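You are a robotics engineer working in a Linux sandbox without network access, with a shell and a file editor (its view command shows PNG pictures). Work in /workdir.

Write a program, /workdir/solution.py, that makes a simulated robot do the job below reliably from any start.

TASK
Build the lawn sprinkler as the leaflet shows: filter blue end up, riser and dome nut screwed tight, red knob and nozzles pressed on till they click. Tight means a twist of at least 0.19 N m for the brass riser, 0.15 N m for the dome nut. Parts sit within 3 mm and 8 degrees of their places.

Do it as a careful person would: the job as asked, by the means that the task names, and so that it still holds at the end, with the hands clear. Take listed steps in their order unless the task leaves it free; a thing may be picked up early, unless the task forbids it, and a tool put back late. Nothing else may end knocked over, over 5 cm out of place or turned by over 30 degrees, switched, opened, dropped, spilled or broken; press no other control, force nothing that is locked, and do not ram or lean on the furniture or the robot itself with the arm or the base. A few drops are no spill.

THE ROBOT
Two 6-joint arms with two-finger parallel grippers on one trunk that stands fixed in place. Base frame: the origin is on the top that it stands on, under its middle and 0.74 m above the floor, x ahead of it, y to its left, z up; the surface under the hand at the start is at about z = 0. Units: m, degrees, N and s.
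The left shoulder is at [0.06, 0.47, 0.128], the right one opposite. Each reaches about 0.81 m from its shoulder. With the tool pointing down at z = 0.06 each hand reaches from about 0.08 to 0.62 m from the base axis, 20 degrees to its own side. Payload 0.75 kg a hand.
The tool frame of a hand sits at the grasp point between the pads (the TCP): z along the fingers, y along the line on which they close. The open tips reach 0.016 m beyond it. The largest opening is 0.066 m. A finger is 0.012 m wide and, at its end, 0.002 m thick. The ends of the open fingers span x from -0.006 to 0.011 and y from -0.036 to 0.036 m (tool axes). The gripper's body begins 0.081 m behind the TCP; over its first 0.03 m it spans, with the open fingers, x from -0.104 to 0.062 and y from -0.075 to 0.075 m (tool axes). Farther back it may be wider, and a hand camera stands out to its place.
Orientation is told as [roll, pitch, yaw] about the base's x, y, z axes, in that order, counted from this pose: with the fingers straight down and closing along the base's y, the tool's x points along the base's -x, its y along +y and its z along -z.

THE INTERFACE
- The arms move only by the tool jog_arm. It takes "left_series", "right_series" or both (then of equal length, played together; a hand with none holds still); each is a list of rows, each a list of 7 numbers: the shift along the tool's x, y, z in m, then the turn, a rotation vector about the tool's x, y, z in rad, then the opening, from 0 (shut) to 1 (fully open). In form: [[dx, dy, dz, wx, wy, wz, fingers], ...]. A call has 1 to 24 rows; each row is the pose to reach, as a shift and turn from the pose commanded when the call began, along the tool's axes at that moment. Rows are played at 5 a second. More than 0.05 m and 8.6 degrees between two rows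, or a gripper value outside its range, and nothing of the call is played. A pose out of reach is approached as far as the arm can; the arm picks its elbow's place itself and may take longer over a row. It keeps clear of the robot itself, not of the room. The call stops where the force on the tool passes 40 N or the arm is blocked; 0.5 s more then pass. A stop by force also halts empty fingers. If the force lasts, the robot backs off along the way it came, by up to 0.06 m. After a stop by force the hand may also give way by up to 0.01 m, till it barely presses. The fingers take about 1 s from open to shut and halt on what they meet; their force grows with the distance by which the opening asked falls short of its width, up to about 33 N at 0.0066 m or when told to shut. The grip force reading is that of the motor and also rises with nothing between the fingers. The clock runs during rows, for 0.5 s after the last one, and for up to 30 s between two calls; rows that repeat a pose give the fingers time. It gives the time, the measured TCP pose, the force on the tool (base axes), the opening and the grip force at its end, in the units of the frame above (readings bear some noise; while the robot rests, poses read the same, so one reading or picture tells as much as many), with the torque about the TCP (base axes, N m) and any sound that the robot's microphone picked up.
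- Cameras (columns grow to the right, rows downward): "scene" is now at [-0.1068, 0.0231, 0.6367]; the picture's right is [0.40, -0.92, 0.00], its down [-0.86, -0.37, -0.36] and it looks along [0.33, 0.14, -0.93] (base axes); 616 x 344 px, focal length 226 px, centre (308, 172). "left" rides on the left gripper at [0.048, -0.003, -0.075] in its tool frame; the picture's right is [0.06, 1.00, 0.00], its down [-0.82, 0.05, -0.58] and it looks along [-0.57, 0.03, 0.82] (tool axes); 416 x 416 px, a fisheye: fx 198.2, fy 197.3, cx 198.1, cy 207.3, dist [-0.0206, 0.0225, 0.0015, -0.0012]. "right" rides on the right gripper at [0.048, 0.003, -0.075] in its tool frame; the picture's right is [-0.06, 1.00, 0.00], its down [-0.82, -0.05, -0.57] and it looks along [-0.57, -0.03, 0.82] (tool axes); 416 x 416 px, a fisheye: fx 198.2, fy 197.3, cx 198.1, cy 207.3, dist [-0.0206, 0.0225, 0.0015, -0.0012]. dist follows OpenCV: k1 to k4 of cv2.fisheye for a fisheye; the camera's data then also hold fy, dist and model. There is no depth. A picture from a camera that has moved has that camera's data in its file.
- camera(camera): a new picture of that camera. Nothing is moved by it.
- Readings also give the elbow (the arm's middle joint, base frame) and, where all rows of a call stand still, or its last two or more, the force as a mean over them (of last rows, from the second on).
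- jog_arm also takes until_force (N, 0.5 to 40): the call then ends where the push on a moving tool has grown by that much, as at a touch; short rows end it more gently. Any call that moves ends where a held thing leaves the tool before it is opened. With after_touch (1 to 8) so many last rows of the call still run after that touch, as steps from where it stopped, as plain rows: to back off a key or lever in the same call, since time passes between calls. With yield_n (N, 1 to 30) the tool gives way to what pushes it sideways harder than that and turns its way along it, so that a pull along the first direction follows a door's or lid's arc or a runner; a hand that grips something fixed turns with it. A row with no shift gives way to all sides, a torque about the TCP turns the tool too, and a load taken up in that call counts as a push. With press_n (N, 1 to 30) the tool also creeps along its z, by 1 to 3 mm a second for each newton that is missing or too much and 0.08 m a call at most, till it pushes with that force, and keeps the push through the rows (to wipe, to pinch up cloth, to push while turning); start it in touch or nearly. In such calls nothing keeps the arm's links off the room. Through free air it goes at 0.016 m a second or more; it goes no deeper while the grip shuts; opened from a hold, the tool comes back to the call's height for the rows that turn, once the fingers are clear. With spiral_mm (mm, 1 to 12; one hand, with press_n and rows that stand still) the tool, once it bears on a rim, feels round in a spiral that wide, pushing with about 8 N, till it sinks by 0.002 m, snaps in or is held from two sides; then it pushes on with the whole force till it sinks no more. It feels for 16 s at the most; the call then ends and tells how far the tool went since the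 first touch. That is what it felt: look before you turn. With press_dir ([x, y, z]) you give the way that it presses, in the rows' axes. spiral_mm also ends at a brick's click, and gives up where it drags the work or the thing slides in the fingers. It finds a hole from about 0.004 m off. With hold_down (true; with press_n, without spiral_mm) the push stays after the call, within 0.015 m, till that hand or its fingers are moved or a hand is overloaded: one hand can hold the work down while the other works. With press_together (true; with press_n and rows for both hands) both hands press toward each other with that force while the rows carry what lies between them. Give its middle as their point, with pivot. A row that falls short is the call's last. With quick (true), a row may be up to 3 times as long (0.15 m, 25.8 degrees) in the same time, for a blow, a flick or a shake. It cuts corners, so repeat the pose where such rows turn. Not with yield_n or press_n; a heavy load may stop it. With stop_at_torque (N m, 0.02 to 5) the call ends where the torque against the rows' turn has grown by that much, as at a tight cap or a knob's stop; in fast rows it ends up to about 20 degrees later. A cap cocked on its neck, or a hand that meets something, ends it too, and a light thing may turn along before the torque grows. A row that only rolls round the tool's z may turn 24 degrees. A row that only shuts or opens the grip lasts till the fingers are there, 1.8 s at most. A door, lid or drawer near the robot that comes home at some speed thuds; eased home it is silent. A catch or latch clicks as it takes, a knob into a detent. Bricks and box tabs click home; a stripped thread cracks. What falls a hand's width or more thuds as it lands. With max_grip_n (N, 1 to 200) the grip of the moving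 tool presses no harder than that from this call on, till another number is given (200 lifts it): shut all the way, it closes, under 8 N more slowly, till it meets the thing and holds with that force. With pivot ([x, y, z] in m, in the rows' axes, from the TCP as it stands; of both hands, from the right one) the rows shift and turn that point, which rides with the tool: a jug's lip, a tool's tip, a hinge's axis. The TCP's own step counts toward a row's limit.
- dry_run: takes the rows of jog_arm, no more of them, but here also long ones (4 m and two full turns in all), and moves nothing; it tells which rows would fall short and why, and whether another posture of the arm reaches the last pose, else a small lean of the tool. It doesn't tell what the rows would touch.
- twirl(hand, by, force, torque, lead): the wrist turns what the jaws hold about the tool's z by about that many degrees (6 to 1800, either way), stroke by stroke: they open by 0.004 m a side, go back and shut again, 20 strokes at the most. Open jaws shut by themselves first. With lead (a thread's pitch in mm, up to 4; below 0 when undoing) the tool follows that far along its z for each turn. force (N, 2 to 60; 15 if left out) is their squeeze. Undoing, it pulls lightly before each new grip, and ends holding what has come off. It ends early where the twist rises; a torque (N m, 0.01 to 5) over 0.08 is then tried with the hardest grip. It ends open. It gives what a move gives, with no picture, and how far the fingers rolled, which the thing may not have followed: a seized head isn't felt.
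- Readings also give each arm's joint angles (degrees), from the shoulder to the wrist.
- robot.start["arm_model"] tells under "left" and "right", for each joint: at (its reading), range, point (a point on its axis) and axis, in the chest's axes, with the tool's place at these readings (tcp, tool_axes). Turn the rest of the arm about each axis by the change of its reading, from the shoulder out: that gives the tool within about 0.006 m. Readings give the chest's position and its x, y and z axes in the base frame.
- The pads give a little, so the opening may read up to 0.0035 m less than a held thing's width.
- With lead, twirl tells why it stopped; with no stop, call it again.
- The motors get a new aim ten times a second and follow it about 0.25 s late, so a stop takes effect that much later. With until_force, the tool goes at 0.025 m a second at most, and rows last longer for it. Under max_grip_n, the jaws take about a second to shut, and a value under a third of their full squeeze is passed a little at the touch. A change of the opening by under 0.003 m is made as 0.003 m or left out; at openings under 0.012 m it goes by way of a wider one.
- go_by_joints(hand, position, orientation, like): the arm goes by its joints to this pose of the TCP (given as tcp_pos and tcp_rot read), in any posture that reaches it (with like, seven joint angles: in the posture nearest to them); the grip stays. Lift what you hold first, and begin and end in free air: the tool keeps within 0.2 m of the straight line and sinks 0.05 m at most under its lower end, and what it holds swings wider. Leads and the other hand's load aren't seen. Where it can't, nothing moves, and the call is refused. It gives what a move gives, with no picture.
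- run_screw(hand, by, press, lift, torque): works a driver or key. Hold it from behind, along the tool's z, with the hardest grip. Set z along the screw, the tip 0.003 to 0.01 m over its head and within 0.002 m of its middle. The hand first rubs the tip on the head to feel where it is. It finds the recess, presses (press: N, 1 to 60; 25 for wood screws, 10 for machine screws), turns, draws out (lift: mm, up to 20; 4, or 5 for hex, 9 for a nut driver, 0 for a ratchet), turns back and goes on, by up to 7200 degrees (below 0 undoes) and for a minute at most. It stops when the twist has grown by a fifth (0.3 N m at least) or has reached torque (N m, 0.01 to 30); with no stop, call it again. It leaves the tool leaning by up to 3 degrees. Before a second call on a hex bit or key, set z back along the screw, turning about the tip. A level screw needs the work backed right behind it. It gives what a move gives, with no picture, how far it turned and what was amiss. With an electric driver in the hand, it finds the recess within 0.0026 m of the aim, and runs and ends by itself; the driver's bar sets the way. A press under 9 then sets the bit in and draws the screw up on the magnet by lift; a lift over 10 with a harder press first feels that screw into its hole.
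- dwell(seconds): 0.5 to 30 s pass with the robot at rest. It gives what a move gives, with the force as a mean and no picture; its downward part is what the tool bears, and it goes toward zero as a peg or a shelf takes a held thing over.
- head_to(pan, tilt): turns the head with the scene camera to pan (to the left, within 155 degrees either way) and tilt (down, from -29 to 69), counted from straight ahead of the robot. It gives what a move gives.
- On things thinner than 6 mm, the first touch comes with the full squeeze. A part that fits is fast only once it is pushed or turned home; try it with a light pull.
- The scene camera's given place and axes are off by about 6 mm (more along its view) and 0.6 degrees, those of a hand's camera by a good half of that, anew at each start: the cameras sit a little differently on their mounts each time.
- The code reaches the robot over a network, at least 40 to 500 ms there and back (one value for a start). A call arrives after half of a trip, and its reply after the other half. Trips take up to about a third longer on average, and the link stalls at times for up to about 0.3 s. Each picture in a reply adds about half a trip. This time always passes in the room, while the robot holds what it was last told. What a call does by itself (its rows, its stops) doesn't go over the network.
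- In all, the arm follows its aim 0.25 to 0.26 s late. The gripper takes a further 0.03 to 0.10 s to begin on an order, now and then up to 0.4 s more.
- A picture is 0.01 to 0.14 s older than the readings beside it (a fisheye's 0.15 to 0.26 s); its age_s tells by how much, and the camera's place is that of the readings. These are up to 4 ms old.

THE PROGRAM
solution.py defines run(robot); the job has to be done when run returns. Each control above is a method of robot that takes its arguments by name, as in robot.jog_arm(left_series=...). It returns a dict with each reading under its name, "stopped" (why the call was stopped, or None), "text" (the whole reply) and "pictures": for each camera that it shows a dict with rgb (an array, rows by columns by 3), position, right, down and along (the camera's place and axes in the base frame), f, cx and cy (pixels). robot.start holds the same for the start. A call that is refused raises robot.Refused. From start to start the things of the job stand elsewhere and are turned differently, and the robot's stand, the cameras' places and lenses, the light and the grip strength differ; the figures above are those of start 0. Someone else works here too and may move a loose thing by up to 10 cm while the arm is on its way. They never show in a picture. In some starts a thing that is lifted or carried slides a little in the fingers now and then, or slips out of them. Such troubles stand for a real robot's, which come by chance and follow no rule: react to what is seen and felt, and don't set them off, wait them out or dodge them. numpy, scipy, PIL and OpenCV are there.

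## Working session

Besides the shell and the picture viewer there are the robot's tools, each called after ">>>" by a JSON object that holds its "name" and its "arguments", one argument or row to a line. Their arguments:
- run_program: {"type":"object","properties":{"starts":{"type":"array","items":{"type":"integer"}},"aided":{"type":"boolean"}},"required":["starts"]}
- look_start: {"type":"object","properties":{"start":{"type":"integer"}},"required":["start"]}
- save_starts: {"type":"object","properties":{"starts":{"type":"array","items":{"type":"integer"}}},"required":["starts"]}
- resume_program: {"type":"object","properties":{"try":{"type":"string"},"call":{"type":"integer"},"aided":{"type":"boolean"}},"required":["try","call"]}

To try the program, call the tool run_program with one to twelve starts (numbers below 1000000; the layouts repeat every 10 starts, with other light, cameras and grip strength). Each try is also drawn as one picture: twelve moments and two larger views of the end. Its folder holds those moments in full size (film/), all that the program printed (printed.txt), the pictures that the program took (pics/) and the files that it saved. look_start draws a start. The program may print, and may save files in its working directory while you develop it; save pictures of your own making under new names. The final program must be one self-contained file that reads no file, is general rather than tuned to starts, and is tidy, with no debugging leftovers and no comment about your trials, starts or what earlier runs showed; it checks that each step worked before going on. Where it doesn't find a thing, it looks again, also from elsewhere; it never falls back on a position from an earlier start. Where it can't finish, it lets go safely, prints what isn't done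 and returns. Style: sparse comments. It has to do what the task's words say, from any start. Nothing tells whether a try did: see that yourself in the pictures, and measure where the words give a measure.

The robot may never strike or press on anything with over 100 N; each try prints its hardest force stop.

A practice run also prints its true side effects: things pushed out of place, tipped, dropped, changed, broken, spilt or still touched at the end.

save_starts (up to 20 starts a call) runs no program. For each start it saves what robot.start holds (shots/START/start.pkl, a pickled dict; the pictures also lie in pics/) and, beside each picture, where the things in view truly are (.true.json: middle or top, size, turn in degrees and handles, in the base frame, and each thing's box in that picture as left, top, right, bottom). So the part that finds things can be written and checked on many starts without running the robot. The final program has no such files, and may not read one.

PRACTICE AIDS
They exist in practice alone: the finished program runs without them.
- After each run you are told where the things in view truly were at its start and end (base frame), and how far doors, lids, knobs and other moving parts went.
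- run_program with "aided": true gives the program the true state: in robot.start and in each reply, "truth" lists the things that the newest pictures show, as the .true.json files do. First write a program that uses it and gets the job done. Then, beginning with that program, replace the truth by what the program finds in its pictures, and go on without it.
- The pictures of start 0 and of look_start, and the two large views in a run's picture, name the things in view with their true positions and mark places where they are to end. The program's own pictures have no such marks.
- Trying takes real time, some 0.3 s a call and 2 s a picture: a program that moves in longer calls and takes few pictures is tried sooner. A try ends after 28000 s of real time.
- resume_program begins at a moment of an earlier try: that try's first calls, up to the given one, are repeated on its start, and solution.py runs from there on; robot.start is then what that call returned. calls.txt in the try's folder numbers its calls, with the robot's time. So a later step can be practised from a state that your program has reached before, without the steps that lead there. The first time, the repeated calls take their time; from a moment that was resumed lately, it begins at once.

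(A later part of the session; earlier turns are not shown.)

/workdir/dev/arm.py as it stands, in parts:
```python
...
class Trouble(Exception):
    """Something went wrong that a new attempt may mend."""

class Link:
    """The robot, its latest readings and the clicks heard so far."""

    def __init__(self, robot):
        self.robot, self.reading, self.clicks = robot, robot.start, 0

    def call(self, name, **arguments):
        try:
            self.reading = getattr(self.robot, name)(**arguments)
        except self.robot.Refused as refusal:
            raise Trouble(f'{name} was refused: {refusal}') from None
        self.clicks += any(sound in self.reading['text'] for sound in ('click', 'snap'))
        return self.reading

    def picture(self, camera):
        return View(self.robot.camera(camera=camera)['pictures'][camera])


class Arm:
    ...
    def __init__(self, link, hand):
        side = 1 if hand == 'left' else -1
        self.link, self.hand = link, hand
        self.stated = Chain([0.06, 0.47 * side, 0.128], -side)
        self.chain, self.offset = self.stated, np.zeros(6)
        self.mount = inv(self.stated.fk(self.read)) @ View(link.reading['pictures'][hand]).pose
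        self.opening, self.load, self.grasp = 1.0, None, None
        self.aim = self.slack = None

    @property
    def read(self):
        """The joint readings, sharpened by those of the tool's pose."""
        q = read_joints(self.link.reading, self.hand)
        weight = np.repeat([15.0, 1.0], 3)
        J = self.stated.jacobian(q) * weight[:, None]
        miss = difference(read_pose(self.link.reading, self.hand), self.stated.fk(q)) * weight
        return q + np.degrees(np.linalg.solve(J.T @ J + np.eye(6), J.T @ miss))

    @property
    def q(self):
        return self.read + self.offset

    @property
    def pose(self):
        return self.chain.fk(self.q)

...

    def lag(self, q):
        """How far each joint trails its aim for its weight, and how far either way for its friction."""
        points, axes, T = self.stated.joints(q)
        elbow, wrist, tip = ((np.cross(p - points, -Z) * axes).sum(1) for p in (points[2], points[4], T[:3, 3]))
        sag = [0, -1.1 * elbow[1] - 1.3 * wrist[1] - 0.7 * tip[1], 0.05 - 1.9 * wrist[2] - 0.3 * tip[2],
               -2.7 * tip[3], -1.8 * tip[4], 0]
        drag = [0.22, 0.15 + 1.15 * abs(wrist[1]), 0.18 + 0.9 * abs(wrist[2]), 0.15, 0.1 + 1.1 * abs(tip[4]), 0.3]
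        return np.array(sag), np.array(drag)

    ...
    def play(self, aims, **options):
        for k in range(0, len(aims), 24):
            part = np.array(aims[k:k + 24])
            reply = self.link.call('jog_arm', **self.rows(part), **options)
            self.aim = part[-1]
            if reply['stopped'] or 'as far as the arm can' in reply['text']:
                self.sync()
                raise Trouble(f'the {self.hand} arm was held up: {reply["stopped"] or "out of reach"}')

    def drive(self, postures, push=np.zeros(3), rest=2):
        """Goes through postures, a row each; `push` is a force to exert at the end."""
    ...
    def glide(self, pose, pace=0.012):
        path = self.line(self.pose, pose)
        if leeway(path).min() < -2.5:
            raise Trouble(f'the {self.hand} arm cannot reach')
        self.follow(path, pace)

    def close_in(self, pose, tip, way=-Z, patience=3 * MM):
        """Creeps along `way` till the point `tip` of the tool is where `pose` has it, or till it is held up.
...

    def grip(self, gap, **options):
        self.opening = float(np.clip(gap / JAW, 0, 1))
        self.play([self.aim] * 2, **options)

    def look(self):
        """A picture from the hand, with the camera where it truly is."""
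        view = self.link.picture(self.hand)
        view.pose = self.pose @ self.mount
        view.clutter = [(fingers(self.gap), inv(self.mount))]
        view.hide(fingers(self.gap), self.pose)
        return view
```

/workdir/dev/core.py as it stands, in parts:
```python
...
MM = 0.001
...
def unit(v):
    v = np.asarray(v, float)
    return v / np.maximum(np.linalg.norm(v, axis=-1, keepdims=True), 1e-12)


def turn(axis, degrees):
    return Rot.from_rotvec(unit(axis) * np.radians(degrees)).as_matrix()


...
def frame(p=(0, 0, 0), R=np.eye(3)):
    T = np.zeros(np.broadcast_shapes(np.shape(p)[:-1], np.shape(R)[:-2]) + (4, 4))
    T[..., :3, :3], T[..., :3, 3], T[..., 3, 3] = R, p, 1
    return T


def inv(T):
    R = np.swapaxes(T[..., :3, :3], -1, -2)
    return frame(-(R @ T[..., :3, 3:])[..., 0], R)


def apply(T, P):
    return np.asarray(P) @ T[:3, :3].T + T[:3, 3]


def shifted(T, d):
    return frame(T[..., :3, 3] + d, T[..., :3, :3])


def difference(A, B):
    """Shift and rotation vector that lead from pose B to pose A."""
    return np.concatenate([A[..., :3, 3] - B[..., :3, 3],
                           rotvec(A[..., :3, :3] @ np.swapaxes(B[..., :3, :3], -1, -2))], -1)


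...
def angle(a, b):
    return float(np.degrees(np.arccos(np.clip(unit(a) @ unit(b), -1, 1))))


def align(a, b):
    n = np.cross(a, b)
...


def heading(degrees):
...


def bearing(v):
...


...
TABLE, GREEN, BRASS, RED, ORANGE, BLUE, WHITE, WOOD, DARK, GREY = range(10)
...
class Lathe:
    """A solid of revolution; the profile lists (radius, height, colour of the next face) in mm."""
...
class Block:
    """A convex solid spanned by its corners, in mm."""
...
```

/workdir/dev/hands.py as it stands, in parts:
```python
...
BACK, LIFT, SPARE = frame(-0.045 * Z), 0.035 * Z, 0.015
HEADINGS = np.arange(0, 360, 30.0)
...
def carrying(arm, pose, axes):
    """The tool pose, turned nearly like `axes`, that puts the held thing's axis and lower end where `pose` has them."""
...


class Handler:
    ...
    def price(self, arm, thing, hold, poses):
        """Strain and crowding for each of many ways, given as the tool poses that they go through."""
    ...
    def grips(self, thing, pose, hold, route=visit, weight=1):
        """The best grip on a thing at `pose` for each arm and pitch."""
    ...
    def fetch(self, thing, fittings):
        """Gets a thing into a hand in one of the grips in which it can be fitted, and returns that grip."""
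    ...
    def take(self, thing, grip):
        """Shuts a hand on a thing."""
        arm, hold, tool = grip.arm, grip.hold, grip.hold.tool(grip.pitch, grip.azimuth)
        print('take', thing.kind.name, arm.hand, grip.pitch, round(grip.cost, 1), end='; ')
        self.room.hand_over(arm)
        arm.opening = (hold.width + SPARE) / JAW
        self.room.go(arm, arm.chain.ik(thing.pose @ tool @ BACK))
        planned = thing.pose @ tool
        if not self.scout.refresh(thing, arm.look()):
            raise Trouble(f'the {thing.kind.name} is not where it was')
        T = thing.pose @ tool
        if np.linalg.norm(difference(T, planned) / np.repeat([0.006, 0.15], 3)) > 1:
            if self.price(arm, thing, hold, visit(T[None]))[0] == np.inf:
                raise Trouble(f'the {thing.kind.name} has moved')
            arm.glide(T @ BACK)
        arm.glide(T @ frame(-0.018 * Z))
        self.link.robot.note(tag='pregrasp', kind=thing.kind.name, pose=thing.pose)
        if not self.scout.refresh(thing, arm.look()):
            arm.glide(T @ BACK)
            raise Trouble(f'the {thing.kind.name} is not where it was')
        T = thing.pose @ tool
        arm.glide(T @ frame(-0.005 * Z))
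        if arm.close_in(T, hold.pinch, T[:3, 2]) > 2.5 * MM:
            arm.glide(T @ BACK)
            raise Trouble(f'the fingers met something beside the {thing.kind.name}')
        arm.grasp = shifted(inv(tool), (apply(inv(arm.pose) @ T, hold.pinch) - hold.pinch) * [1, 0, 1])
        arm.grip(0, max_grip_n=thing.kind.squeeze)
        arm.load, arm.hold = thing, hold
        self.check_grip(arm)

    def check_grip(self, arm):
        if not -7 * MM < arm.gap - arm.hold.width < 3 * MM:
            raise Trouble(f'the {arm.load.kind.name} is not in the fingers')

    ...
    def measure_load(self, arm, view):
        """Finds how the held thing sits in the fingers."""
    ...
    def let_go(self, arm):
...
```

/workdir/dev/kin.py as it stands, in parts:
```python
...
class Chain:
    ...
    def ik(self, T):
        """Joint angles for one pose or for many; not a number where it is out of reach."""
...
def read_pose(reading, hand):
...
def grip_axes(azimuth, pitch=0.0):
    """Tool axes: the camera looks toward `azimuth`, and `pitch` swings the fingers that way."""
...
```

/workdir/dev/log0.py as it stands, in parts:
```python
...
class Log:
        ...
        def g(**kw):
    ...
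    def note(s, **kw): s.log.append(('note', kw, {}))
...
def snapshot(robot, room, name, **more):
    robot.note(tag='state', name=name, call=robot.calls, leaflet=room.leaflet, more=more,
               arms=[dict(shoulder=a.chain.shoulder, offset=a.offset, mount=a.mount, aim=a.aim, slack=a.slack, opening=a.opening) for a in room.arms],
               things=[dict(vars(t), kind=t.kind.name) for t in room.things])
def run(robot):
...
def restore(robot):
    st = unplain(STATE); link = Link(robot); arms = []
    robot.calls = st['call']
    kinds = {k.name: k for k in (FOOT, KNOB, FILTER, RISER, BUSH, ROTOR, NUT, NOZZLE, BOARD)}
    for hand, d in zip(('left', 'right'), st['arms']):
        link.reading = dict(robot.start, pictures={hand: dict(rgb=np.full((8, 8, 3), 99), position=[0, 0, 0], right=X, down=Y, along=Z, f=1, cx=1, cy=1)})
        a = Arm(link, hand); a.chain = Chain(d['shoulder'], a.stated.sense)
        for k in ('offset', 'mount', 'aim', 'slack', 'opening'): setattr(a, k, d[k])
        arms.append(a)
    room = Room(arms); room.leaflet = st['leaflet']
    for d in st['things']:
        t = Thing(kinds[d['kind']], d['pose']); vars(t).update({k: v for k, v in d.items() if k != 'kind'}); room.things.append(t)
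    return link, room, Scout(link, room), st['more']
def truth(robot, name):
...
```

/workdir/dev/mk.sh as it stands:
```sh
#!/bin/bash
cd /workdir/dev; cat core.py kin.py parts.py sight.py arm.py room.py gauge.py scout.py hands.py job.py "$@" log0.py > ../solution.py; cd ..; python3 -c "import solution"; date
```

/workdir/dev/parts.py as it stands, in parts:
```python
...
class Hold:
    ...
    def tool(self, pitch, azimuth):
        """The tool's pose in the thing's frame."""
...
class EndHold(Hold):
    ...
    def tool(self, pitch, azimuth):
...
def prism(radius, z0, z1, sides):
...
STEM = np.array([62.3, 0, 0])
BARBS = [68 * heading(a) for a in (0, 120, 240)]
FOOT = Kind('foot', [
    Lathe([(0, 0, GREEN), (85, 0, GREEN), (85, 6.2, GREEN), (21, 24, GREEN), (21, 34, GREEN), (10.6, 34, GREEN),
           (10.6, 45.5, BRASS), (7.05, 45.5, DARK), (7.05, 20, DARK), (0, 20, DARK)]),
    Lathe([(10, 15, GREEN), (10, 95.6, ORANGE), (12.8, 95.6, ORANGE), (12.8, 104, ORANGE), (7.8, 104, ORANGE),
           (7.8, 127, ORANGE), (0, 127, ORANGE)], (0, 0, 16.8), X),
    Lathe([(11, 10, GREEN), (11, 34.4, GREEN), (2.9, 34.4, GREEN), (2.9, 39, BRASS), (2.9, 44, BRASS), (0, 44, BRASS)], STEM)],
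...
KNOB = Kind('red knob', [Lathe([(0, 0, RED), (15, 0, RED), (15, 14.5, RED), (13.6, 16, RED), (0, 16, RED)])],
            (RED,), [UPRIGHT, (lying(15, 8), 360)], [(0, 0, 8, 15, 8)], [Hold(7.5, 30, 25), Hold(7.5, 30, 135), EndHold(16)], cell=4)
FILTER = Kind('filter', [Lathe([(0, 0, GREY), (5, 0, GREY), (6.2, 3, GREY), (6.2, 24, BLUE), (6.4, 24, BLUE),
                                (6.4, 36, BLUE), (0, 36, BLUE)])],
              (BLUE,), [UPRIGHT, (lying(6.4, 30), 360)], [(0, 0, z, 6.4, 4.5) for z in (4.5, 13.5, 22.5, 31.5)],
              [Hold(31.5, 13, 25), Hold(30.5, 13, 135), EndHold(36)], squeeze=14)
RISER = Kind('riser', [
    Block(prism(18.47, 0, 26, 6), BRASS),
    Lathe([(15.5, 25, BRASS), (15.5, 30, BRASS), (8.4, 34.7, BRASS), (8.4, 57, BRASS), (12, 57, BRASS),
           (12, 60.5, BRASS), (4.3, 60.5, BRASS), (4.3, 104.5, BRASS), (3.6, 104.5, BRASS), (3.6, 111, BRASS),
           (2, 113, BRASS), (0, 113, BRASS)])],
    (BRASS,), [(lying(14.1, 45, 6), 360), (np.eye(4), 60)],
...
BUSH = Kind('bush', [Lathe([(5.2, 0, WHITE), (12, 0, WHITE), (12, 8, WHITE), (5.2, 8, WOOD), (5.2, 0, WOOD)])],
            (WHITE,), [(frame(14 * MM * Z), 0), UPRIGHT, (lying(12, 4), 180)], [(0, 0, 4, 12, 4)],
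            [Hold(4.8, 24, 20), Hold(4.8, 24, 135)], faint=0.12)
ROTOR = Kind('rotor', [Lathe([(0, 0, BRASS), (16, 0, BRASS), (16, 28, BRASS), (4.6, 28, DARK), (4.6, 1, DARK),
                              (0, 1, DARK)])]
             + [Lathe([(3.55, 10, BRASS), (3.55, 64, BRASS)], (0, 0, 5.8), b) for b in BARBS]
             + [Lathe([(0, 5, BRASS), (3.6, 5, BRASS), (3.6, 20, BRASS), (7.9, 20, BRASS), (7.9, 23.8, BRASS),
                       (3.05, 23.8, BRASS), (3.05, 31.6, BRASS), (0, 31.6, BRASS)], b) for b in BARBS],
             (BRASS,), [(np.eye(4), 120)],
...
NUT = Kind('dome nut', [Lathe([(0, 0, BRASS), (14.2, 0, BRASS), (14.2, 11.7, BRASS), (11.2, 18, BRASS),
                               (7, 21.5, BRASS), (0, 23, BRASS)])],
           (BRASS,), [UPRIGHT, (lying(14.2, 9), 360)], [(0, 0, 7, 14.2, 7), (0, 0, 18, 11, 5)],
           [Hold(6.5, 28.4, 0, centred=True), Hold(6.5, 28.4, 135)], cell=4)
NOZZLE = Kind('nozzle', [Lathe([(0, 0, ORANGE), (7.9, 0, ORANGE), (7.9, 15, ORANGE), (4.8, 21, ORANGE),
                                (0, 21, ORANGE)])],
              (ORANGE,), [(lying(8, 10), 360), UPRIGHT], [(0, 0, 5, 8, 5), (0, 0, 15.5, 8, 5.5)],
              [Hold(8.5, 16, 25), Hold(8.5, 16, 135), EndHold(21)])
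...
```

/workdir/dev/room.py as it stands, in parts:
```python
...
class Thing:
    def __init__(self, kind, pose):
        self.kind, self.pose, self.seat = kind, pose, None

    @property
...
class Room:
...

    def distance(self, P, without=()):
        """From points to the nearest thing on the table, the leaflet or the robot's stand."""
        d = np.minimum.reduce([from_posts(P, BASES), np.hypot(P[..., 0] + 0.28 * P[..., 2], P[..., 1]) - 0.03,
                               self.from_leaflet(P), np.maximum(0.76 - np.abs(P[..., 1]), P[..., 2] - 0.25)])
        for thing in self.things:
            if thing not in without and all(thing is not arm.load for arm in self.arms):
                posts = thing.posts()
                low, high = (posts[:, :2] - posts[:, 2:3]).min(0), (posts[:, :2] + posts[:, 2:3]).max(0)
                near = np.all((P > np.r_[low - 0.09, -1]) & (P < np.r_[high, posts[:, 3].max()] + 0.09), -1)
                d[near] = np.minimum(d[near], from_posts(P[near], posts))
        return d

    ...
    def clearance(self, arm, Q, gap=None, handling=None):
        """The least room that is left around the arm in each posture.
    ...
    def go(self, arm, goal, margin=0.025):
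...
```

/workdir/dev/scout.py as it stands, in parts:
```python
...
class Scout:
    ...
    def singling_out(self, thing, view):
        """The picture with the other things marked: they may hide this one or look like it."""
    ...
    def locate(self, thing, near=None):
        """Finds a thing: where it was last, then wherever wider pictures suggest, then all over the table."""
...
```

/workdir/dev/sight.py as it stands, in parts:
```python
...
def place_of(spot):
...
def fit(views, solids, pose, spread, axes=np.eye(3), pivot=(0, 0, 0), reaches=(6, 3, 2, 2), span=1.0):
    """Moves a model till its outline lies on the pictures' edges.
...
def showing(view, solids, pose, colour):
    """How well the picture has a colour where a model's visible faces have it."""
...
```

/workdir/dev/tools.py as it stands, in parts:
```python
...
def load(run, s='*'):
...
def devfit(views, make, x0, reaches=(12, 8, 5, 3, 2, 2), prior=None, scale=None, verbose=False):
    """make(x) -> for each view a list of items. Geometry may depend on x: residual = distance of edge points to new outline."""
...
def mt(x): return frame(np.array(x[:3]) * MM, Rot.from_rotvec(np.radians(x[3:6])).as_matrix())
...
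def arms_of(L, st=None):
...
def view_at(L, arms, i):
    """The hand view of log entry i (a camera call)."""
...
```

View /tmp/a.png

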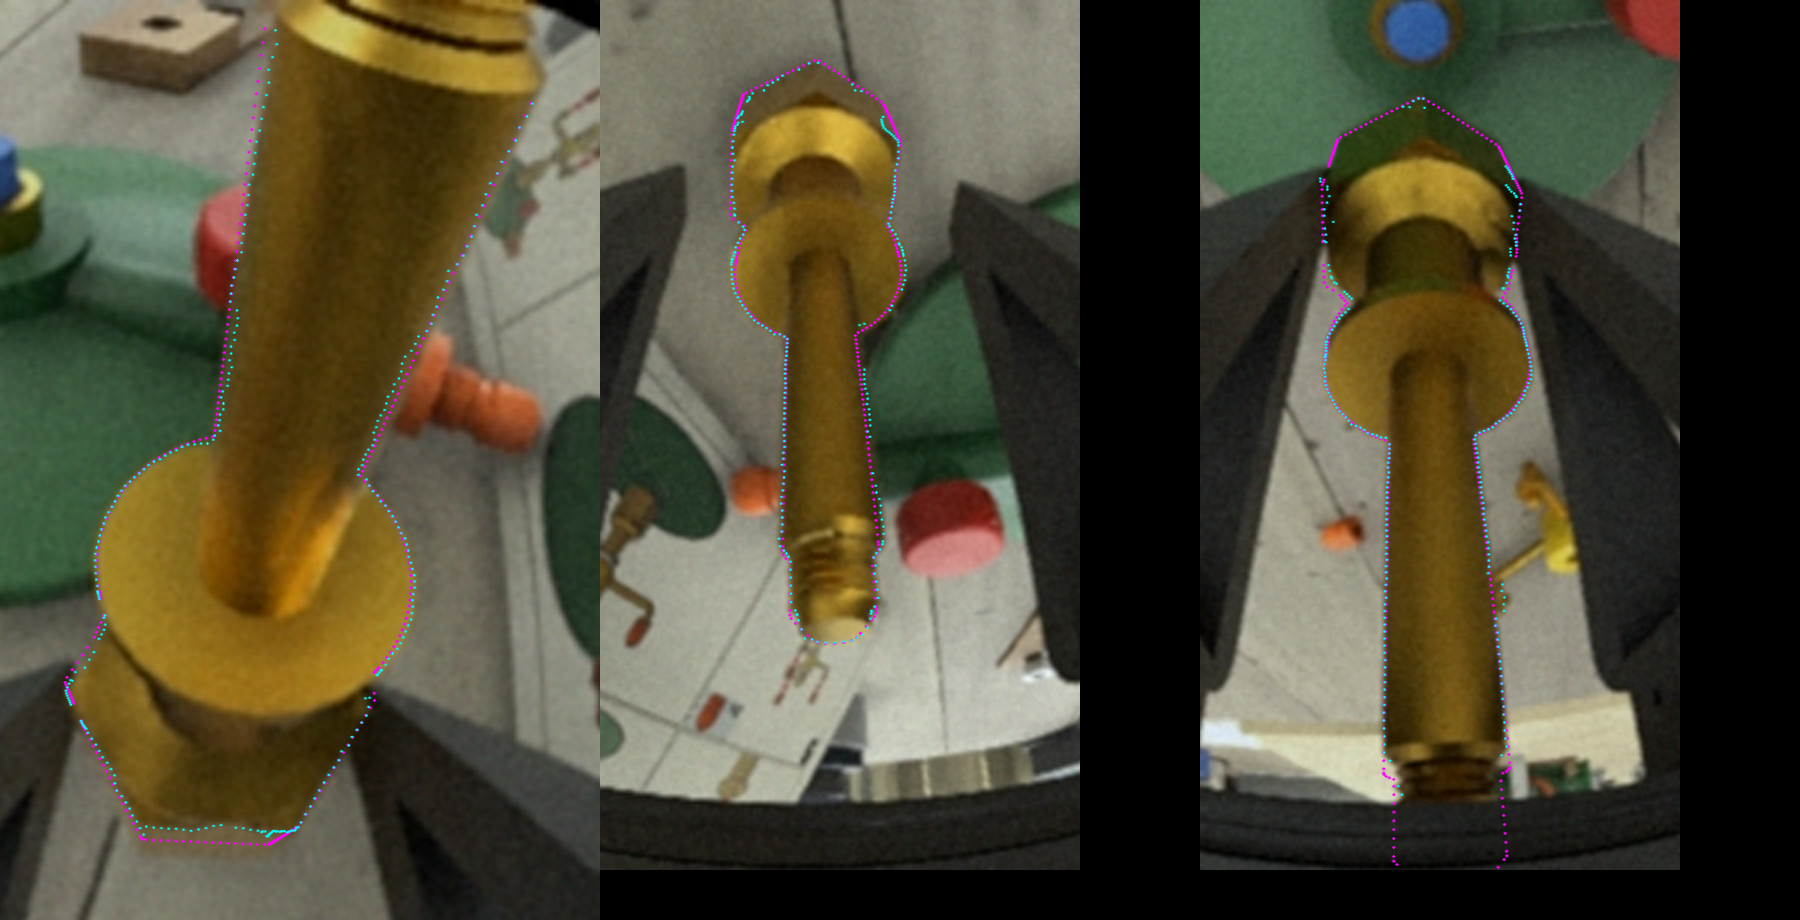

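```bash
cd /workdir/dev; export PYTHONPATH=$PYTHONPATH:.; cat > /tmp/o.py <<'E'
from tools import *
L = load(23, 11); arms = arms_of(L)
def P(tag):
    kw = L[tag][1]; return kw['pose'] if 'pose' in kw else kw['tool'] @ kw['near']
sets = [(4, 5, 0), (8, 9, 0), (27, 28, 0), (46, 47, 0), (51, 52, 0), (69, 70, 1), (84, 85, 2), (100, 101, 2), (104, 105, 2), (121, 122, 1)]
views = [view_at(L, arms, i) for i, _, _ in sets]; poses = []
for i, t, m in sets:
    p = P(t)
    if m: p = frame(apply(p, 0.0225 * Z), align(p[:3, 2], Z) @ p[:3, :3]) @ frame(-0.0225 * Z)
    poses.append(p)
g0 = np.array([18.47, 26, 15.5, 30, 8.4, 34.7, 57, 12, 60.5, 4.3, 104.5, 3.6, 113])
def solids(g):
    return [Block(prism(g[0], 0, g[1], 6), BRASS), Lathe([(g[2], 25, BRASS), (g[2], g[3], BRASS), (g[4], g[5], BRASS), (g[4], g[6], BRASS), (g[7], g[6], BRASS), (g[7], g[8], BRASS), (g[9], g[8], BRASS), (g[9], g[10], BRASS), (g[11], g[10], BRASS), (g[11], g[12] - 1, BRASS), (g[11] - 1, g[12], BRASS), (0, g[12], BRASS)])]
def make(x):
    S = solids(x[:13])
    return [[(S, inv(v.pose) @ frame(p[:3, 3]) @ mt(x[13 + 6 * k:19 + 6 * k]) @ frame(R=p[:3, :3]))] + v.clutter for k, (v, p) in enumerate(zip(views, poses))]
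prior = np.r_[0.3, 1, 1, 1, 1, 2, 2, 1, 2, 1, 2, 1, 0.5, np.concatenate([[3, 3, 2] + ([2, 2, 5], [0.8, 0.8, 5], [0.3, 0.3, 5])[m] for _, _, m in sets])]
x, sd, med = devfit(views, make, np.r_[g0, np.zeros(6 * len(sets))], (5, 3, 2, 2), prior)
print(x[:13], sd[:13], med, sep='\n'); print(x[13:].reshape(-1, 6))
E
python3 /tmp/o.py
```

```text
[ 18.21  25.73  15.7   28.68   8.43  34.7   58.28  12.81  59.58   4.63 103.97   3.72 112.9 ]
[0.07 0.24 0.1  0.33 0.37 2.   0.35 0.06 0.27 0.03 0.36 0.04 0.37]
0.20301995420028232
[[-0.82  0.38  1.27  1.43  0.85  0.65]
 [-0.84  0.5   1.15  0.91  1.07  0.63]
 [-0.13 -0.56  1.68 -1.76  1.3   0.34]
 [ 0.38 -0.97 -1.38  1.23  0.51  0.39]
 [-0.76 -2.08 -2.36  1.09 -0.19  0.07]
 [-0.69 -0.62 -2.19 -1.54  0.92  0.33]
 [ 0.12  1.01  0.59 -0.22 -0.24  0.6 ]
 [ 0.33  0.18 -0.57  0.13 -0.07 -0.66]
 [-0.47 -0.46 -0.57  0.05  0.    1.12]
 [ 0.67  0.93 -1.57  0.81 -0.5   1.15]]
```

```bash
cd /workdir/dev; export PYTHONPATH=$PYTHONPATH:.; python3 - <<'E'
def sub(f, a, b, n=1):
    s = open(f).read(); assert a in s, (f, a); open(f, 'w').write(s.replace(a, b, n))
sub('parts.py', '''Block(prism(18.47, 0, 26, 6), BRASS),
    Lathe([(15.5, 25, BRASS), (15.5, 30, BRASS), (8.4, 34.7, BRASS), (8.4, 57, BRASS), (12, 57, BRASS),
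           (12, 60.5, BRASS), (4.3, 60.5, BRASS), (4.3, 104.5, BRASS), (3.6, 104.5, BRASS), (3.6, 111, BRASS),
           (2, 113, BRASS), (0, 113, BRASS)])],''', '''Block(prism(18.25, 0, 25.8, 6), BRASS),
    Lathe([(15.7, 25, BRASS), (15.7, 28.7, BRASS), (8.4, 34.7, BRASS), (8.4, 58, BRASS), (12.8, 58, BRASS),
           (12.8, 59.8, BRASS), (4.63, 59.8, BRASS), (4.63, 104, BRASS), (3.7, 104, BRASS), (3.7, 112, BRASS),
           (2.7, 113, BRASS), (0, 113, BRASS)])],''')
E
cat > /tmp/o.py <<'E'
from tools import *
L = load(23, 11); arms = arms_of(L)
for i in (27, 69, 121):
    v = view_at(L, arms, i); kw = L[i + 1][1]; tool = kw['tool']; pivot = 0.02 * Z
    for sp, re in (((4, 0.4, 4, 0.7, 10, 3), (9, 6, 3, 2, 2)), ((1, 0.4, 0.8, 0.7, 1.5, 3), (4, 3, 2, 2))):
        f = fit([v], RISER.solids, tool @ kw['was'], sp, tool[:3, :3], pivot, re); d = difference(inv(tool) @ f.pose @ frame(pivot), kw['was'] @ frame(pivot))
        print(i, round(f.quality, 2), d[:3] / MM, np.degrees(d[3:]), 'tilt', round(angle(f.pose[:3, 2], Z), 1))
for i in (46, 51, 84, 100, 104):
    v = view_at(L, arms, i); kw = L[i + 1][1]
    f = fit([v], RISER.solids, kw['was'], (6, 6, 0.5, 0.01, 0.01, 12), pivot=RISER.middle, reaches=(12, 8, 5, 3, 2, 2)); print(i, round(f.quality, 2), f.pose[:3, 3] / MM)
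E
python3 /tmp/o.py; cat > e12.py <<'E'
def show(r, hand, *names):
    T = r['truth'] if isinstance(r['truth'], list) else r['truth']['things']
    print([(*(np.array(t['centre']) * 1000).astype(int).tolist(), t['yaw'], t['tilt']) for n in names for t in T if n in t['name']], 'q6', r[hand + '_joint angles'][6], 'z', r[hand + '_tcp_pos'][2], 't', r['time_s'], 'gap', r[hand + '_finger_gap'],
          r[hand + '_wrist_force'], r[hand + '_moment'][2], r['stopped'], [l for l in r['text'].split('\n') if not l.startswith(('left', 'right', 'chest', 'head', 'time'))])
def main(robot):
    for k in range(4):
        show(robot.twirl(hand='left', by=720, force=15, torque=0.25, lead=1.8), 'left', 'riser', 'foot')
E
./mk.sh e12.py; tail -3 ../runs/023_start11/calls.txt | cut -c1-150
```

```text
27 0.92 [-1.31  0.01 -2.28] [-0.21  5.7  -0.32] tilt 101.6
27 0.92 [-1.37  0.02 -2.03] [-0.27  5.28 -0.27] tilt 101.2
69 0.72 [1.29 0.29 2.81] [0.04 2.16 0.26] tilt 1.9
69 0.69 [0.95 0.05 2.09] [0.03 1.37 0.61] tilt 1.2
121 0.71 [-1.55  0.06  0.45] [-0.07 -1.18 -1.56] tilt 1.0
121 0.69 [-1.27  0.04  0.38] [-0.06 -0.88 -0.78] tilt 0.7
46 0.8 [400.55 232.29  18.24]
51 0.78 [400.77 232.34  18.6 ]
84 0.75 [381.13 240.42  -0.05]
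100 0.72 [381.39 240.83   0.71]
104 0.81 [381.75 241.22   0.51]
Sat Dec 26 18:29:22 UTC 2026
296 644.1 s twirl
297 669.2 s twirl
298 724.8 s twirl
```

>>> {"name": "resume_program", "arguments": {
  "try": "023_start11",
  "call": 298,
  "aided": true
}}

```text
start 11: the program ran to its end; ended at 677 s after 4 calls; force stops 0; side effects: sp riser is still touched; picture: runs/024_start11/film.png
truly, at the start (base frame, m): sprinkler foot middle [0.347, 0.125, 0.023], turned 134.0 degrees; water filter middle [0.439, -0.097, 0.018], turned 47.0 degrees; nylon bush middle [0.17, -0.082, 0.018], turned 35.0 degrees; nylon bush middle [0.211, -0.054, 0.018], turned 35.0 degrees; sprinkler rotor middle [0.52, 0.339, 0.016], turned 32.0 degrees; brass riser middle [0.547, 0.035, 0.013], turned -88.0 degrees; spray nozzle middle [0.483, 0.183, 0.008], turned 161.0 degrees; spray nozzle middle [0.479, -0.01, 0.008], turned 53.0 degrees; spray nozzle middle [0.596, 0.22, 0.008], turned 158.0 degrees; dome nut middle [0.419, -0.041, 0.012], turned -31.0 degrees; flow knob middle [0.387, -0.13, 0.008], turned -137.0 degrees; leaflet middle [0.227, 0.3, 0.133], turned 58.0 degrees; parts board middle [0.213, -0.052, 0.01], turned 35.0 degrees
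truly, at the end (base frame, m): sprinkler foot middle [0.347, 0.125, 0.023], turned 134.0 degrees; nylon bush middle [0.17, -0.082, 0.018], turned 35.0 degrees; nylon bush middle [0.211, -0.054, 0.018], turned 35.0 degrees; sprinkler rotor middle [0.52, 0.339, 0.016], turned 32.0 degrees; brass riser middle [0.382, 0.092, 0.092], turned -29.0 degrees; spray nozzle middle [0.483, 0.183, 0.008], turned 161.0 degrees; spray nozzle middle [0.479, -0.01, 0.008], turned 53.0 degrees; spray nozzle middle [0.596, 0.22, 0.008], turned 158.0 degrees; dome nut middle [0.419, -0.041, 0.012], turned -31.0 degrees; flow knob middle [0.319, 0.154, 0.044], turned 122.0 degrees; parts board middle [0.213, -0.052, 0.01], turned 35.0 degrees; leaflet middle [0.227, 0.3, 0.133], turned 58.0 degrees
[(382, 92, 92, -30.0, 27), (347, 125, 23, 134.0, 0)] q6 29.3 z 0.0881 t 670.4 gap 0.0 [-1.4, 1.5, -0.1] -0.03 the jaws are shut, and hold nothing ['fingers rolled: 0.0', 'strokes: 0', 'stopped: the jaws are shut, and hold nothing']
[(382, 92, 92, -29.0, 27), (347, 125, 23, 134.0, 0)] q6 29.3 z 0.088 t 672.7 gap 0.0 [-1.2, 1.6, 0.9] -0.03 the jaws are shut, and hold nothing ['fingers rolled: 0.0', 'strokes: 0', 'stopped: the jaws are shut, and hold nothing']
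[(382, 92, 92, -29.0, 28), (347, 125, 23, 134.0, 0)] q6 29.3 z 0.0879 t 675.0 gap 0.0 [-1.6, 1.0, 0.7] 0.02 the jaws are shut, and hold nothing ['fingers rolled: 0.0', 'strokes: 0', 'stopped: the jaws are shut, and hold nothing']
[(382, 92, 92, -29.0, 28), (347, 125, 23, 134.0, 0)] q6 29.3 z 0.0879 t 677.3 gap 0.0 [-2.1, 1.0, 0.7] 0.01 the jaws are shut, and hold nothing ['fingers rolled: 0.0', 'strokes: 0', 'stopped: the jaws are shut, and hold nothing']
```

```bash
cd /workdir/dev; export PYTHONPATH=$PYTHONPATH:.; cp job.py job_old.py; cp hands.py hands_old.py; python3 - <<'E'
def sub(f, a, b, n=1):
    s = open(f).read(); assert a in s, (f, a); open(f, 'w').write(s.replace(a, b, n))
sub('arm.py', '''class Link:''', '''class Halt(Trouble):
    """A move ended before its last row."""


class Link:''')
sub('arm.py', "raise Trouble(f'the {self.hand} arm was held up", "raise Halt(f'the {self.hand} arm was held up")
sub('arm.py', "self.opening, self.load, self.grasp = 1.0, None, None", "self.opening, self.load, self.grasp, self.held = 1.0, None, None, None")
sub('arm.py', '''    def lag(self, q):''', '''    @property
    def torque(self):
        """What the last joint exerts, clockwise as seen from behind the hand."""
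        return -float(np.dot(self.link.reading[self.hand + '_moment'], read_pose(self.link.reading, self.hand)[:3, 2]))

    def lag(self, q):''')
sub('arm.py', '''    def grip(self, gap, **options):''', '''    def push(self, force):
        self.drive([self.q], -force * Z, 3)

    def roll(self, degrees, pace, rest=0, **options):
        """Turns the hand about its own axis, clockwise as seen from behind."""
        steps = np.linspace(0, degrees, int(abs(degrees) / pace) + 2)[1:]
        aims = self.aim + np.r_[steps, [degrees] * rest][:, None] * self.chain.sense * np.eye(6)[5]
        for part in np.array_split(aims, int(abs(degrees) / 150) + 1):
            self.play(part, **options)

    def grip(self, gap, **options):''')
sub('room.py', '''        self.kind, self.pose, self.seat = kind, pose, None
''', '''        self.kind, self.pose, self.base = kind, pose, None
''')
sub('room.py', '''    def distance(self, P, without=()):''', '''    def move(self, thing, pose):
        """Notes a new pose of a thing and of all that it carries."""
        for other in self.things:
            if other.base is thing:
                self.move(other, pose @ inv(thing.pose) @ other.pose)
        thing.pose = pose

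    def distance(self, P, without=()):''')
sub('hands.py', "arm.load, arm.hold = thing, hold", "arm.load, arm.held = thing, grip")
s = open('hands.py').read().replace('arm.hold.', 'arm.held.hold.'); open('hands.py', 'w').write(s)
E
cat > job.py <<'E'


# ---------------------------------------------------------------- the job

# In mm in the frame of its base: a part's `seat`, the `top` of what it goes on, and how high it is once it has
# `entered`. What lies within `span` of that top shows where it is. `effort` is the push or the twist that fits it.
Step = namedtuple('Step', 'kind base seat top entered span finish effort')
STEPS = [Step(KNOB, FOOT, STEM + 36 * Z, 44, 47, 12, 'press', 30),
         Step(FILTER, FOOT, 22 * Z, 45.5, 38, 14, 'lay', 0),
         Step(RISER, FOOT, 34 * Z, 58, 42.5, 18, 'screw', 0.38),
         Step(BUSH, RISER, 60 * Z, 113, 98, 25, 'lay', 0),
         Step(ROTOR, RISER, 68 * Z, 113, 98, 25, 'lay', 0),
         Step(BUSH, ROTOR, 28 * Z, 45, 33, 30, 'lay', 0),
         Step(NUT, RISER, 104 * Z, 113, 111, 12, 'screw', 0.32)] + [
    Step(NOZZLE, ROTOR, barb + 23.8 * Z, 31.6, 34.5, 16, 'press', 27) for barb in BARBS]
FOOT_RIM = np.array([85 * heading(a) for a in range(0, 360, 15)] + [(x, y, 0) for x in (100, 127) for y in (-12, 12)]) * MM
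FEELING = [np.zeros(3)] + [r * MM * heading(a + 30 * r) for r in (1, 2) for a in (0, 180, 60, 240, 120, 300)]


class Job:
    def __init__(self, link, room, scout):
        self.link, self.room, self.scout = link, room, scout
        self.hands, self.foot = Handler(link, room, scout), room.things[0]

    def base(self, step):
        return next(t for t in self.room.things if t.kind is step.base)

    def seat(self, step):
        return frame(apply(self.base(step).pose, step.seat * MM))

    def approach(self, step, T):
        """Tool poses: at the seat, over it, and a little aside, where the camera sees past the held part."""
        over = shifted(T, (step.top - step.seat[2] + 10) * MM * Z)
        return T, over, shifted(over, 0.002 * Z - unit(T[..., :3, 0] * [1, 1, 0]) * (step.kind.final.width / 2 + 0.011))

    def better_place(self):
        """A place close by where the screwed parts are easier to reach, if the foot needs one."""
        shifts = np.array([r * heading(a) for r in (0, 0.015, 0.03, 0.042) for a in range(0, 360, 20) if r or not a])
        rim = self.foot.pose[:3, 3] + shifts[:, None] + apply(frame(R=self.foot.pose[:3, :3]), FOOT_RIM)
        cost = np.where(self.room.distance(rim, [self.foot]).min(1) > 0.008, 12 * np.linalg.norm(shifts, axis=1), np.inf)
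        cost[0] = -0.3
        for step, height in ((STEPS[2], 34), (STEPS[6], 138)):
            hold = step.kind.final
            T = frame(self.foot.pose[:3, 3] + shifts[:, None] + height * MM * Z) @ hold.tool(0.0, HEADINGS)
            cost += np.min([self.hands.price(arm, self.foot, hold, self.approach(step, T)).min(1)
                            for arm in self.room.arms], 0)
        return shifted(self.foot.pose, shifts[cost.argmin()]) if cost.argmin() else None

    def sight_base(self, step, view):
        """Brings the poses of the foot and of the rotor up to date."""
        found = fit([self.scout.singling_out(self.foot, view)], FOOT.solids, self.foot.pose, (6, 6, 0.7, 0.3, 0.3, 10), reaches=(10, 6, 3, 2, 2))
        self.link.robot.note(tag='foot', quality=found.quality, count=found.count, pose=found.pose, was=self.foot.pose)
        if found.quality < 0.5:
            raise Trouble('the foot is not where it was')
        self.room.move(self.foot, place_of([*found.pose[:2, 3], bearing(found.pose[:3, 0])]))
        if step.kind is NOZZLE:
            rotor = self.base(step)
            found = fit([self.scout.singling_out(rotor, view)], ROTOR.solids, rotor.pose, (1, 1, 0.7, 0.3, 0.3, 10), reaches=(12, 8, 5, 3, 2))
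            self.link.robot.note(tag='foot', kind='rotor', quality=found.quality, count=found.count, pose=found.pose, was=rotor.pose)
            self.room.move(rotor, frame(rotor.pose[:3, 3], turn(Z, bearing(found.pose[:3, 0]))))

    def sight_seat(self, step, view):
        """Where the seat is in a picture taken from just over it."""
        self.sight_base(step, view)
        base, mouth = self.base(step), np.r_[step.seat[:2], min(step.top, 45.5) if step.base is FOOT else step.top] * MM
        found = fit([self.scout.singling_out(base, view)], base.kind.solids, base.pose, (2, 2, 0.5, 0.3, 0.3, 0.01), pivot=mouth, span=step.span * MM)
        self.link.robot.note(tag='mark', quality=found.quality, count=found.count, pose=found.pose, was=base.pose, kind=step.kind.name)
        if found.quality < 0.4:
            raise Trouble(f'the place for the {step.kind.name} is not seen')
        return frame(apply(found.pose, mouth) - (mouth[2] - step.seat[2] * MM) * Z)

    def present(self, step, thing):
        """Holds a part just over its seat. Returns the arm and the tool pose that seats the part."""
        fittings = self.hands.grips(thing, self.seat(step), step.kind.final, partial(self.approach, step), 4)
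        if not fittings:
            raise Trouble(f'no hand can fit the {step.kind.name}')
        grip = self.hands.fetch(thing, fittings)
        arm, axes = grip.arm, grip_axes(grip.azimuth, grip.pitch)
        self.room.go(arm, arm.chain.ik(self.approach(step, carrying(arm, self.seat(step), axes))[2]), 0.015)
        view = arm.look()
        self.hands.measure_load(arm, view)
        thing.pose = arm.pose @ arm.grasp
        T = carrying(arm, self.sight_seat(step, view), axes)
        arm.glide(self.approach(step, T)[1], 0.008)
        return arm, T

    def enter(self, step, arm, T):
        """Lowers the part onto its place, and feels round for it where it is caught on the rim."""
        tip, depth = arm.grasp[:3, 3], (step.entered - step.seat[2]) * MM
        for offset in FEELING:
            left = arm.close_in(shifted(T, offset), tip)
            print('left', round(left / MM, 1), ((apply(arm.pose, tip) - apply(T, tip)) / MM).round(1)[:2], end='; ')
            if left < depth:
                return
            arm.glide(shifted(T, offset + (left + 5 * MM) * Z))
        raise Trouble(f'the {step.kind.name} does not go on')

    def lay(self, step, arm, T):
        arm.push(0)

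    def press(self, step, arm, T):
        clicks, tip = self.link.clicks, arm.grasp[:3, 3]
        for force in np.linspace(6, step.effort, 5):
            arm.push(force)
            print(force, ((apply(arm.pose, tip) - apply(T, tip)) / MM).round(1), self.link.reading[arm.hand + '_wrist_force'], end=' ')
            if self.link.clicks > clicks:
                print('click', end=' ')
                break
        arm.push(0)

    def sweep(self, arm):
        """How far the hand is free to roll back and on."""
        rolls = np.arange(-330, 331, 5.0)
        Q = arm.q + rolls[:, None] * arm.chain.sense * np.eye(6)[5]
        barred = rolls[(np.abs(Q[:, 5]) > 158) | (self.room.clearance(arm, Q, arm.gap + SPARE, arm.load) < 0.002)]
        return min(0, barred[barred < 0].max(initial=-330) + 5), max(0, barred[barred > 0].min(initial=330) - 5)

    def screw(self, step, arm, T):
        hold = step.kind.final
        arm.push(3)
        arm.roll(self.sweep(arm)[0], 20)
        for _ in range(30):
            arm.push(6)
            show(arm, step.kind.name.split()[-1], 'foot')
            try:
                arm.roll(self.sweep(arm)[1], 8, stop_at_torque=0.12)
            except Halt:
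                show(arm, step.kind.name.split()[-1], 'foot')
                if self.tighten(step, arm):
                    return
            arm.push(0)
            arm.grip(hold.width + SPARE)
            arm.roll(-60 * (-self.sweep(arm)[0] // 60), 20, 2)
            arm.grip(0)
            self.hands.check_grip(arm)
        raise Trouble(f'the {step.kind.name} does not get tight')

    def tighten(self, step, arm):
        """Turns on by a few degrees at a time, holding the foot down. Tells whether the twist was reached."""
        arm.push(15)
        for _ in range(40):
            if self.sweep(arm)[1] < 5:
                break
            arm.roll(np.clip(12 * (step.effort - arm.torque), 1, 4), 4, 3)
            show(arm, step.kind.name.split()[-1], 'foot')
            if arm.torque > step.effort:
                arm.push(0)
                return True
        return False

    def confirm(self, step, thing, view):
        """Looks whether a part sits in its place."""
        seat = self.seat(step)
        self.sight_base(step, view)
        pose = frame(self.seat(step)[:3, 3], turn(Z, bearing(thing.pose[:3, 0])))
        view = self.scout.singling_out(thing, view)
        found = fit([view], step.kind.solids, pose, (0.7, 0.7, 5, 1, 1, 10), reaches=(8, 5, 3, 2, 2))
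        self.link.robot.note(tag='mark', quality=found.quality, count=found.count, pose=found.pose, was=pose, kind='confirm ' + step.kind.name,
                             shown=showing(view, step.kind.solids, found.pose, step.kind.colours[0]))
        thing.pose, thing.base = frame(pose[:3, 3], turn(Z, bearing(found.pose[:3, 0]))), self.base(step)

    def fit_part(self, step, thing):
        arm, T = self.present(step, thing)
        self.enter(step, arm, T)
        getattr(self, step.finish)(step, arm, T)
        self.hands.let_go(arm)
        arm.glide(arm.pose @ BACK, 0.008)
        self.confirm(step, thing, arm.look())
        show(arm, step.kind.name.split()[-1], 'foot')
E
cat >> log0.py <<'E'
def show(arm, *names):
    r = arm.link.reading
    if not r.get('truth'): return
    T = r['truth'] if isinstance(r['truth'], list) else r['truth']['things']
    print(*[(*(np.array(t['centre']) * 1000).round().astype(int).tolist(), int(t['yaw']), t['tilt']) for n in names for t in T if n in t['name'] and (t['centre'][2] > 0.02)], f'q{arm.read[5]:.0f} z{arm.pose[2, 3] / MM:.1f} F{r[arm.hand + "_wrist_force"][2]} M{arm.torque:.2f}',
          *[l for l in r['text'].split('\n') if not l.startswith(('left', 'right', 'chest', 'head', 'time'))])
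E
python3 - <<'E'
def sub(f, a, b, n=1):
    s = open(f).read(); assert a in s, (f, a); open(f, 'w').write(s.replace(a, b, n))
sub('log0.py', "dict(vars(t), kind=t.kind.name)", "dict(vars(t), kind=t.kind.name, base=None if t.base is None else room.things.index(t.base))")
sub('log0.py', "    return link, room, Scout", "    for t in room.things: t.base = None if t.base is None else room.things[t.base]\n    return link, room, Scout")
E
cat > e11.py <<'E'
def main(robot):
    link, room, scout, more = restore(robot)
    job = Job(link, room, scout)
    for k, step in enumerate(STEPS):
        thing = next((t for t in room.things if t.kind is step.kind and t.base is None), None)
        if k < FIRST:
            if k < 2 and thing: thing.pose, thing.base = job.seat(step), job.foot
            continue
        if k > LAST: break
        for _ in range(2):
            try: job.fit_part(step, thing); break
            except Trouble as e:
                print(e)
                if any(a.load for a in room.arms): return
                scout.locate(thing, thing.middle)
        snapshot(robot, room, f'step{k}')
E
echo "FIRST, LAST = 2, 2" > span.py; ./mk.sh state.py span.py e11.py
```

```text
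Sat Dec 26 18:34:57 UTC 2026
```

>>> {"name": "resume_program", "arguments": {
  "try": "022_start11",
  "call": 212,
  "aided": true
}}

```text
start 11: the program ran to its end; ended at 684 s after 121 calls; force stops 0; side effects: none; picture: runs/025_start11/film.png
truly, at the start (base frame, m): sprinkler foot middle [0.347, 0.125, 0.023], turned 134.0 degrees; water filter middle [0.439, -0.097, 0.018], turned 47.0 degrees; nylon bush middle [0.17, -0.082, 0.018], turned 35.0 degrees; nylon bush middle [0.211, -0.054, 0.018], turned 35.0 degrees; sprinkler rotor middle [0.52, 0.339, 0.016], turned 32.0 degrees; brass riser middle [0.547, 0.035, 0.013], turned -88.0 degrees; spray nozzle middle [0.483, 0.183, 0.008], turned 161.0 degrees; spray nozzle middle [0.479, -0.01, 0.008], turned 53.0 degrees; spray nozzle middle [0.596, 0.22, 0.008], turned 158.0 degrees; dome nut middle [0.419, -0.041, 0.012], turned -31.0 degrees; flow knob middle [0.387, -0.13, 0.008], turned -137.0 degrees; leaflet middle [0.227, 0.3, 0.133], turned 58.0 degrees; parts board middle [0.213, -0.052, 0.01], turned 35.0 degrees
truly, at the end (base frame, m): sprinkler foot middle [0.34, 0.101, 0.023], turned 127.0 degrees; nylon bush middle [0.17, -0.082, 0.018], turned 35.0 degrees; nylon bush middle [0.211, -0.054, 0.018], turned 35.0 degrees; sprinkler rotor middle [0.52, 0.339, 0.016], turned 32.0 degrees; brass riser middle [0.352, 0.084, 0.096], turned 101.0 degrees; spray nozzle middle [0.479, -0.01, 0.008], turned 53.0 degrees; spray nozzle middle [0.596, 0.22, 0.008], turned 158.0 degrees; dome nut middle [0.419, -0.041, 0.012], turned -31.0 degrees; flow knob middle [0.315, 0.134, 0.044], turned 115.0 degrees; parts board middle [0.213, -0.052, 0.01], turned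 35.0 degrees; leaflet middle [0.22, 0.304, 0.133], turned 57.0 degrees
take riser left 110.0 1.8; set [39. 24.] ; take riser left -45.0 1.9; set [38. 24.] up; take riser left 0.0 0.4; left 12.0 [ 0.  -0.8]; left 5.3 [-0.3 -0.3]; (347, 102, 100, -160, 3) (328, 116, 28, 150, 3) q151 z80.0 F9.2 M-0.25
(350, 96, 102, 144, 5) (341, 111, 28, 137, 5) q73 z82.5 F-3.4 M0.07
(351, 98, 102, 142, 4) (341, 112, 28, 137, 4) q70 z82.2 F16.9 M0.16
(351, 98, 102, 139, 4) (341, 112, 28, 137, 4) q67 z82.1 F14.7 M0.13
(351, 97, 102, 136, 4) (341, 111, 28, 136, 4) q64 z82.1 F16.7 M0.14
(351, 97, 102, 134, 5) (341, 110, 28, 135, 4) q61 z82.3 F16.9 M0.16
(350, 97, 102, 131, 5) (341, 110, 28, 135, 5) q59 z82.3 F18.2 M0.25
(350, 97, 102, 130, 5) (341, 110, 28, 135, 5) q57 z82.2 F18.2 M0.23
(350, 96, 102, 128, 5) (341, 109, 28, 134, 5) q55 z82.3 F18.0 M0.21
(350, 96, 102, 127, 5) (341, 109, 28, 134, 5) q53 z82.0 F18.3 M0.26
(350, 96, 102, 125, 5) (341, 109, 28, 134, 5) q52 z82.0 F19.4 M0.22
(349, 96, 102, 124, 5) (340, 108, 28, 133, 5) q50 z82.3 F20.1 M0.26
(348, 95, 102, 122, 5) (340, 108, 28, 132, 5) q48 z82.6 F19.7 M0.23
(348, 94, 103, 120, 5) (340, 107, 28, 131, 5) q47 z82.6 F20.1 M0.31
(347, 94, 103, 119, 5) (339, 106, 28, 131, 5) q46 z82.7 F19.6 M0.27
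(347, 94, 103, 118, 5) (339, 106, 28, 130, 5) q44 z82.9 F20.1 M0.25
(347, 93, 103, 117, 5) (339, 106, 28, 130, 5) q43 z83.0 F21.3 M0.28
(346, 93, 103, 115, 6) (339, 105, 29, 129, 5) q42 z83.1 F21.0 M0.29
(346, 93, 103, 114, 6) (339, 105, 29, 129, 5) q41 z83.2 F20.9 M0.30
(346, 93, 103, 113, 6) (338, 105, 29, 128, 6) q39 z83.2 F21.4 M0.28
(346, 92, 103, 112, 6) (338, 104, 29, 128, 6) q39 z83.4 F21.8 M0.34
(345, 92, 103, 111, 6) (338, 104, 29, 128, 6) q37 z83.4 F20.5 M0.26
(345, 92, 103, 109, 6) (338, 104, 29, 127, 6) q36 z83.5 F21.5 M0.29
(345, 92, 103, 108, 6) (338, 103, 29, 127, 6) q35 z83.5 F22.0 M0.28
(345, 92, 103, 107, 6) (338, 103, 29, 127, 6) q34 z83.6 F21.7 M0.28
(345, 92, 104, 106, 6) (338, 103, 29, 127, 6) q33 z83.5 F22.0 M0.27
(344, 92, 104, 105, 6) (338, 103, 29, 127, 6) q31 z83.7 F23.5 M0.33
(344, 92, 104, 104, 6) (338, 103, 29, 126, 6) q30 z83.6 F23.9 M0.32
(344, 92, 104, 103, 6) (338, 103, 29, 126, 6) q29 z83.7 F23.4 M0.37
(344, 92, 104, 102, 6) (338, 103, 29, 126, 6) q28 z83.7 F22.6 M0.36
(344, 92, 104, 101, 6) (338, 103, 29, 127, 6) q27 z84.0 F22.8 M0.40
(352, 84, 96, 101, 0) (340, 101, 23, 127, 0) q27 z128.6 F-2.4 M-0.02
```

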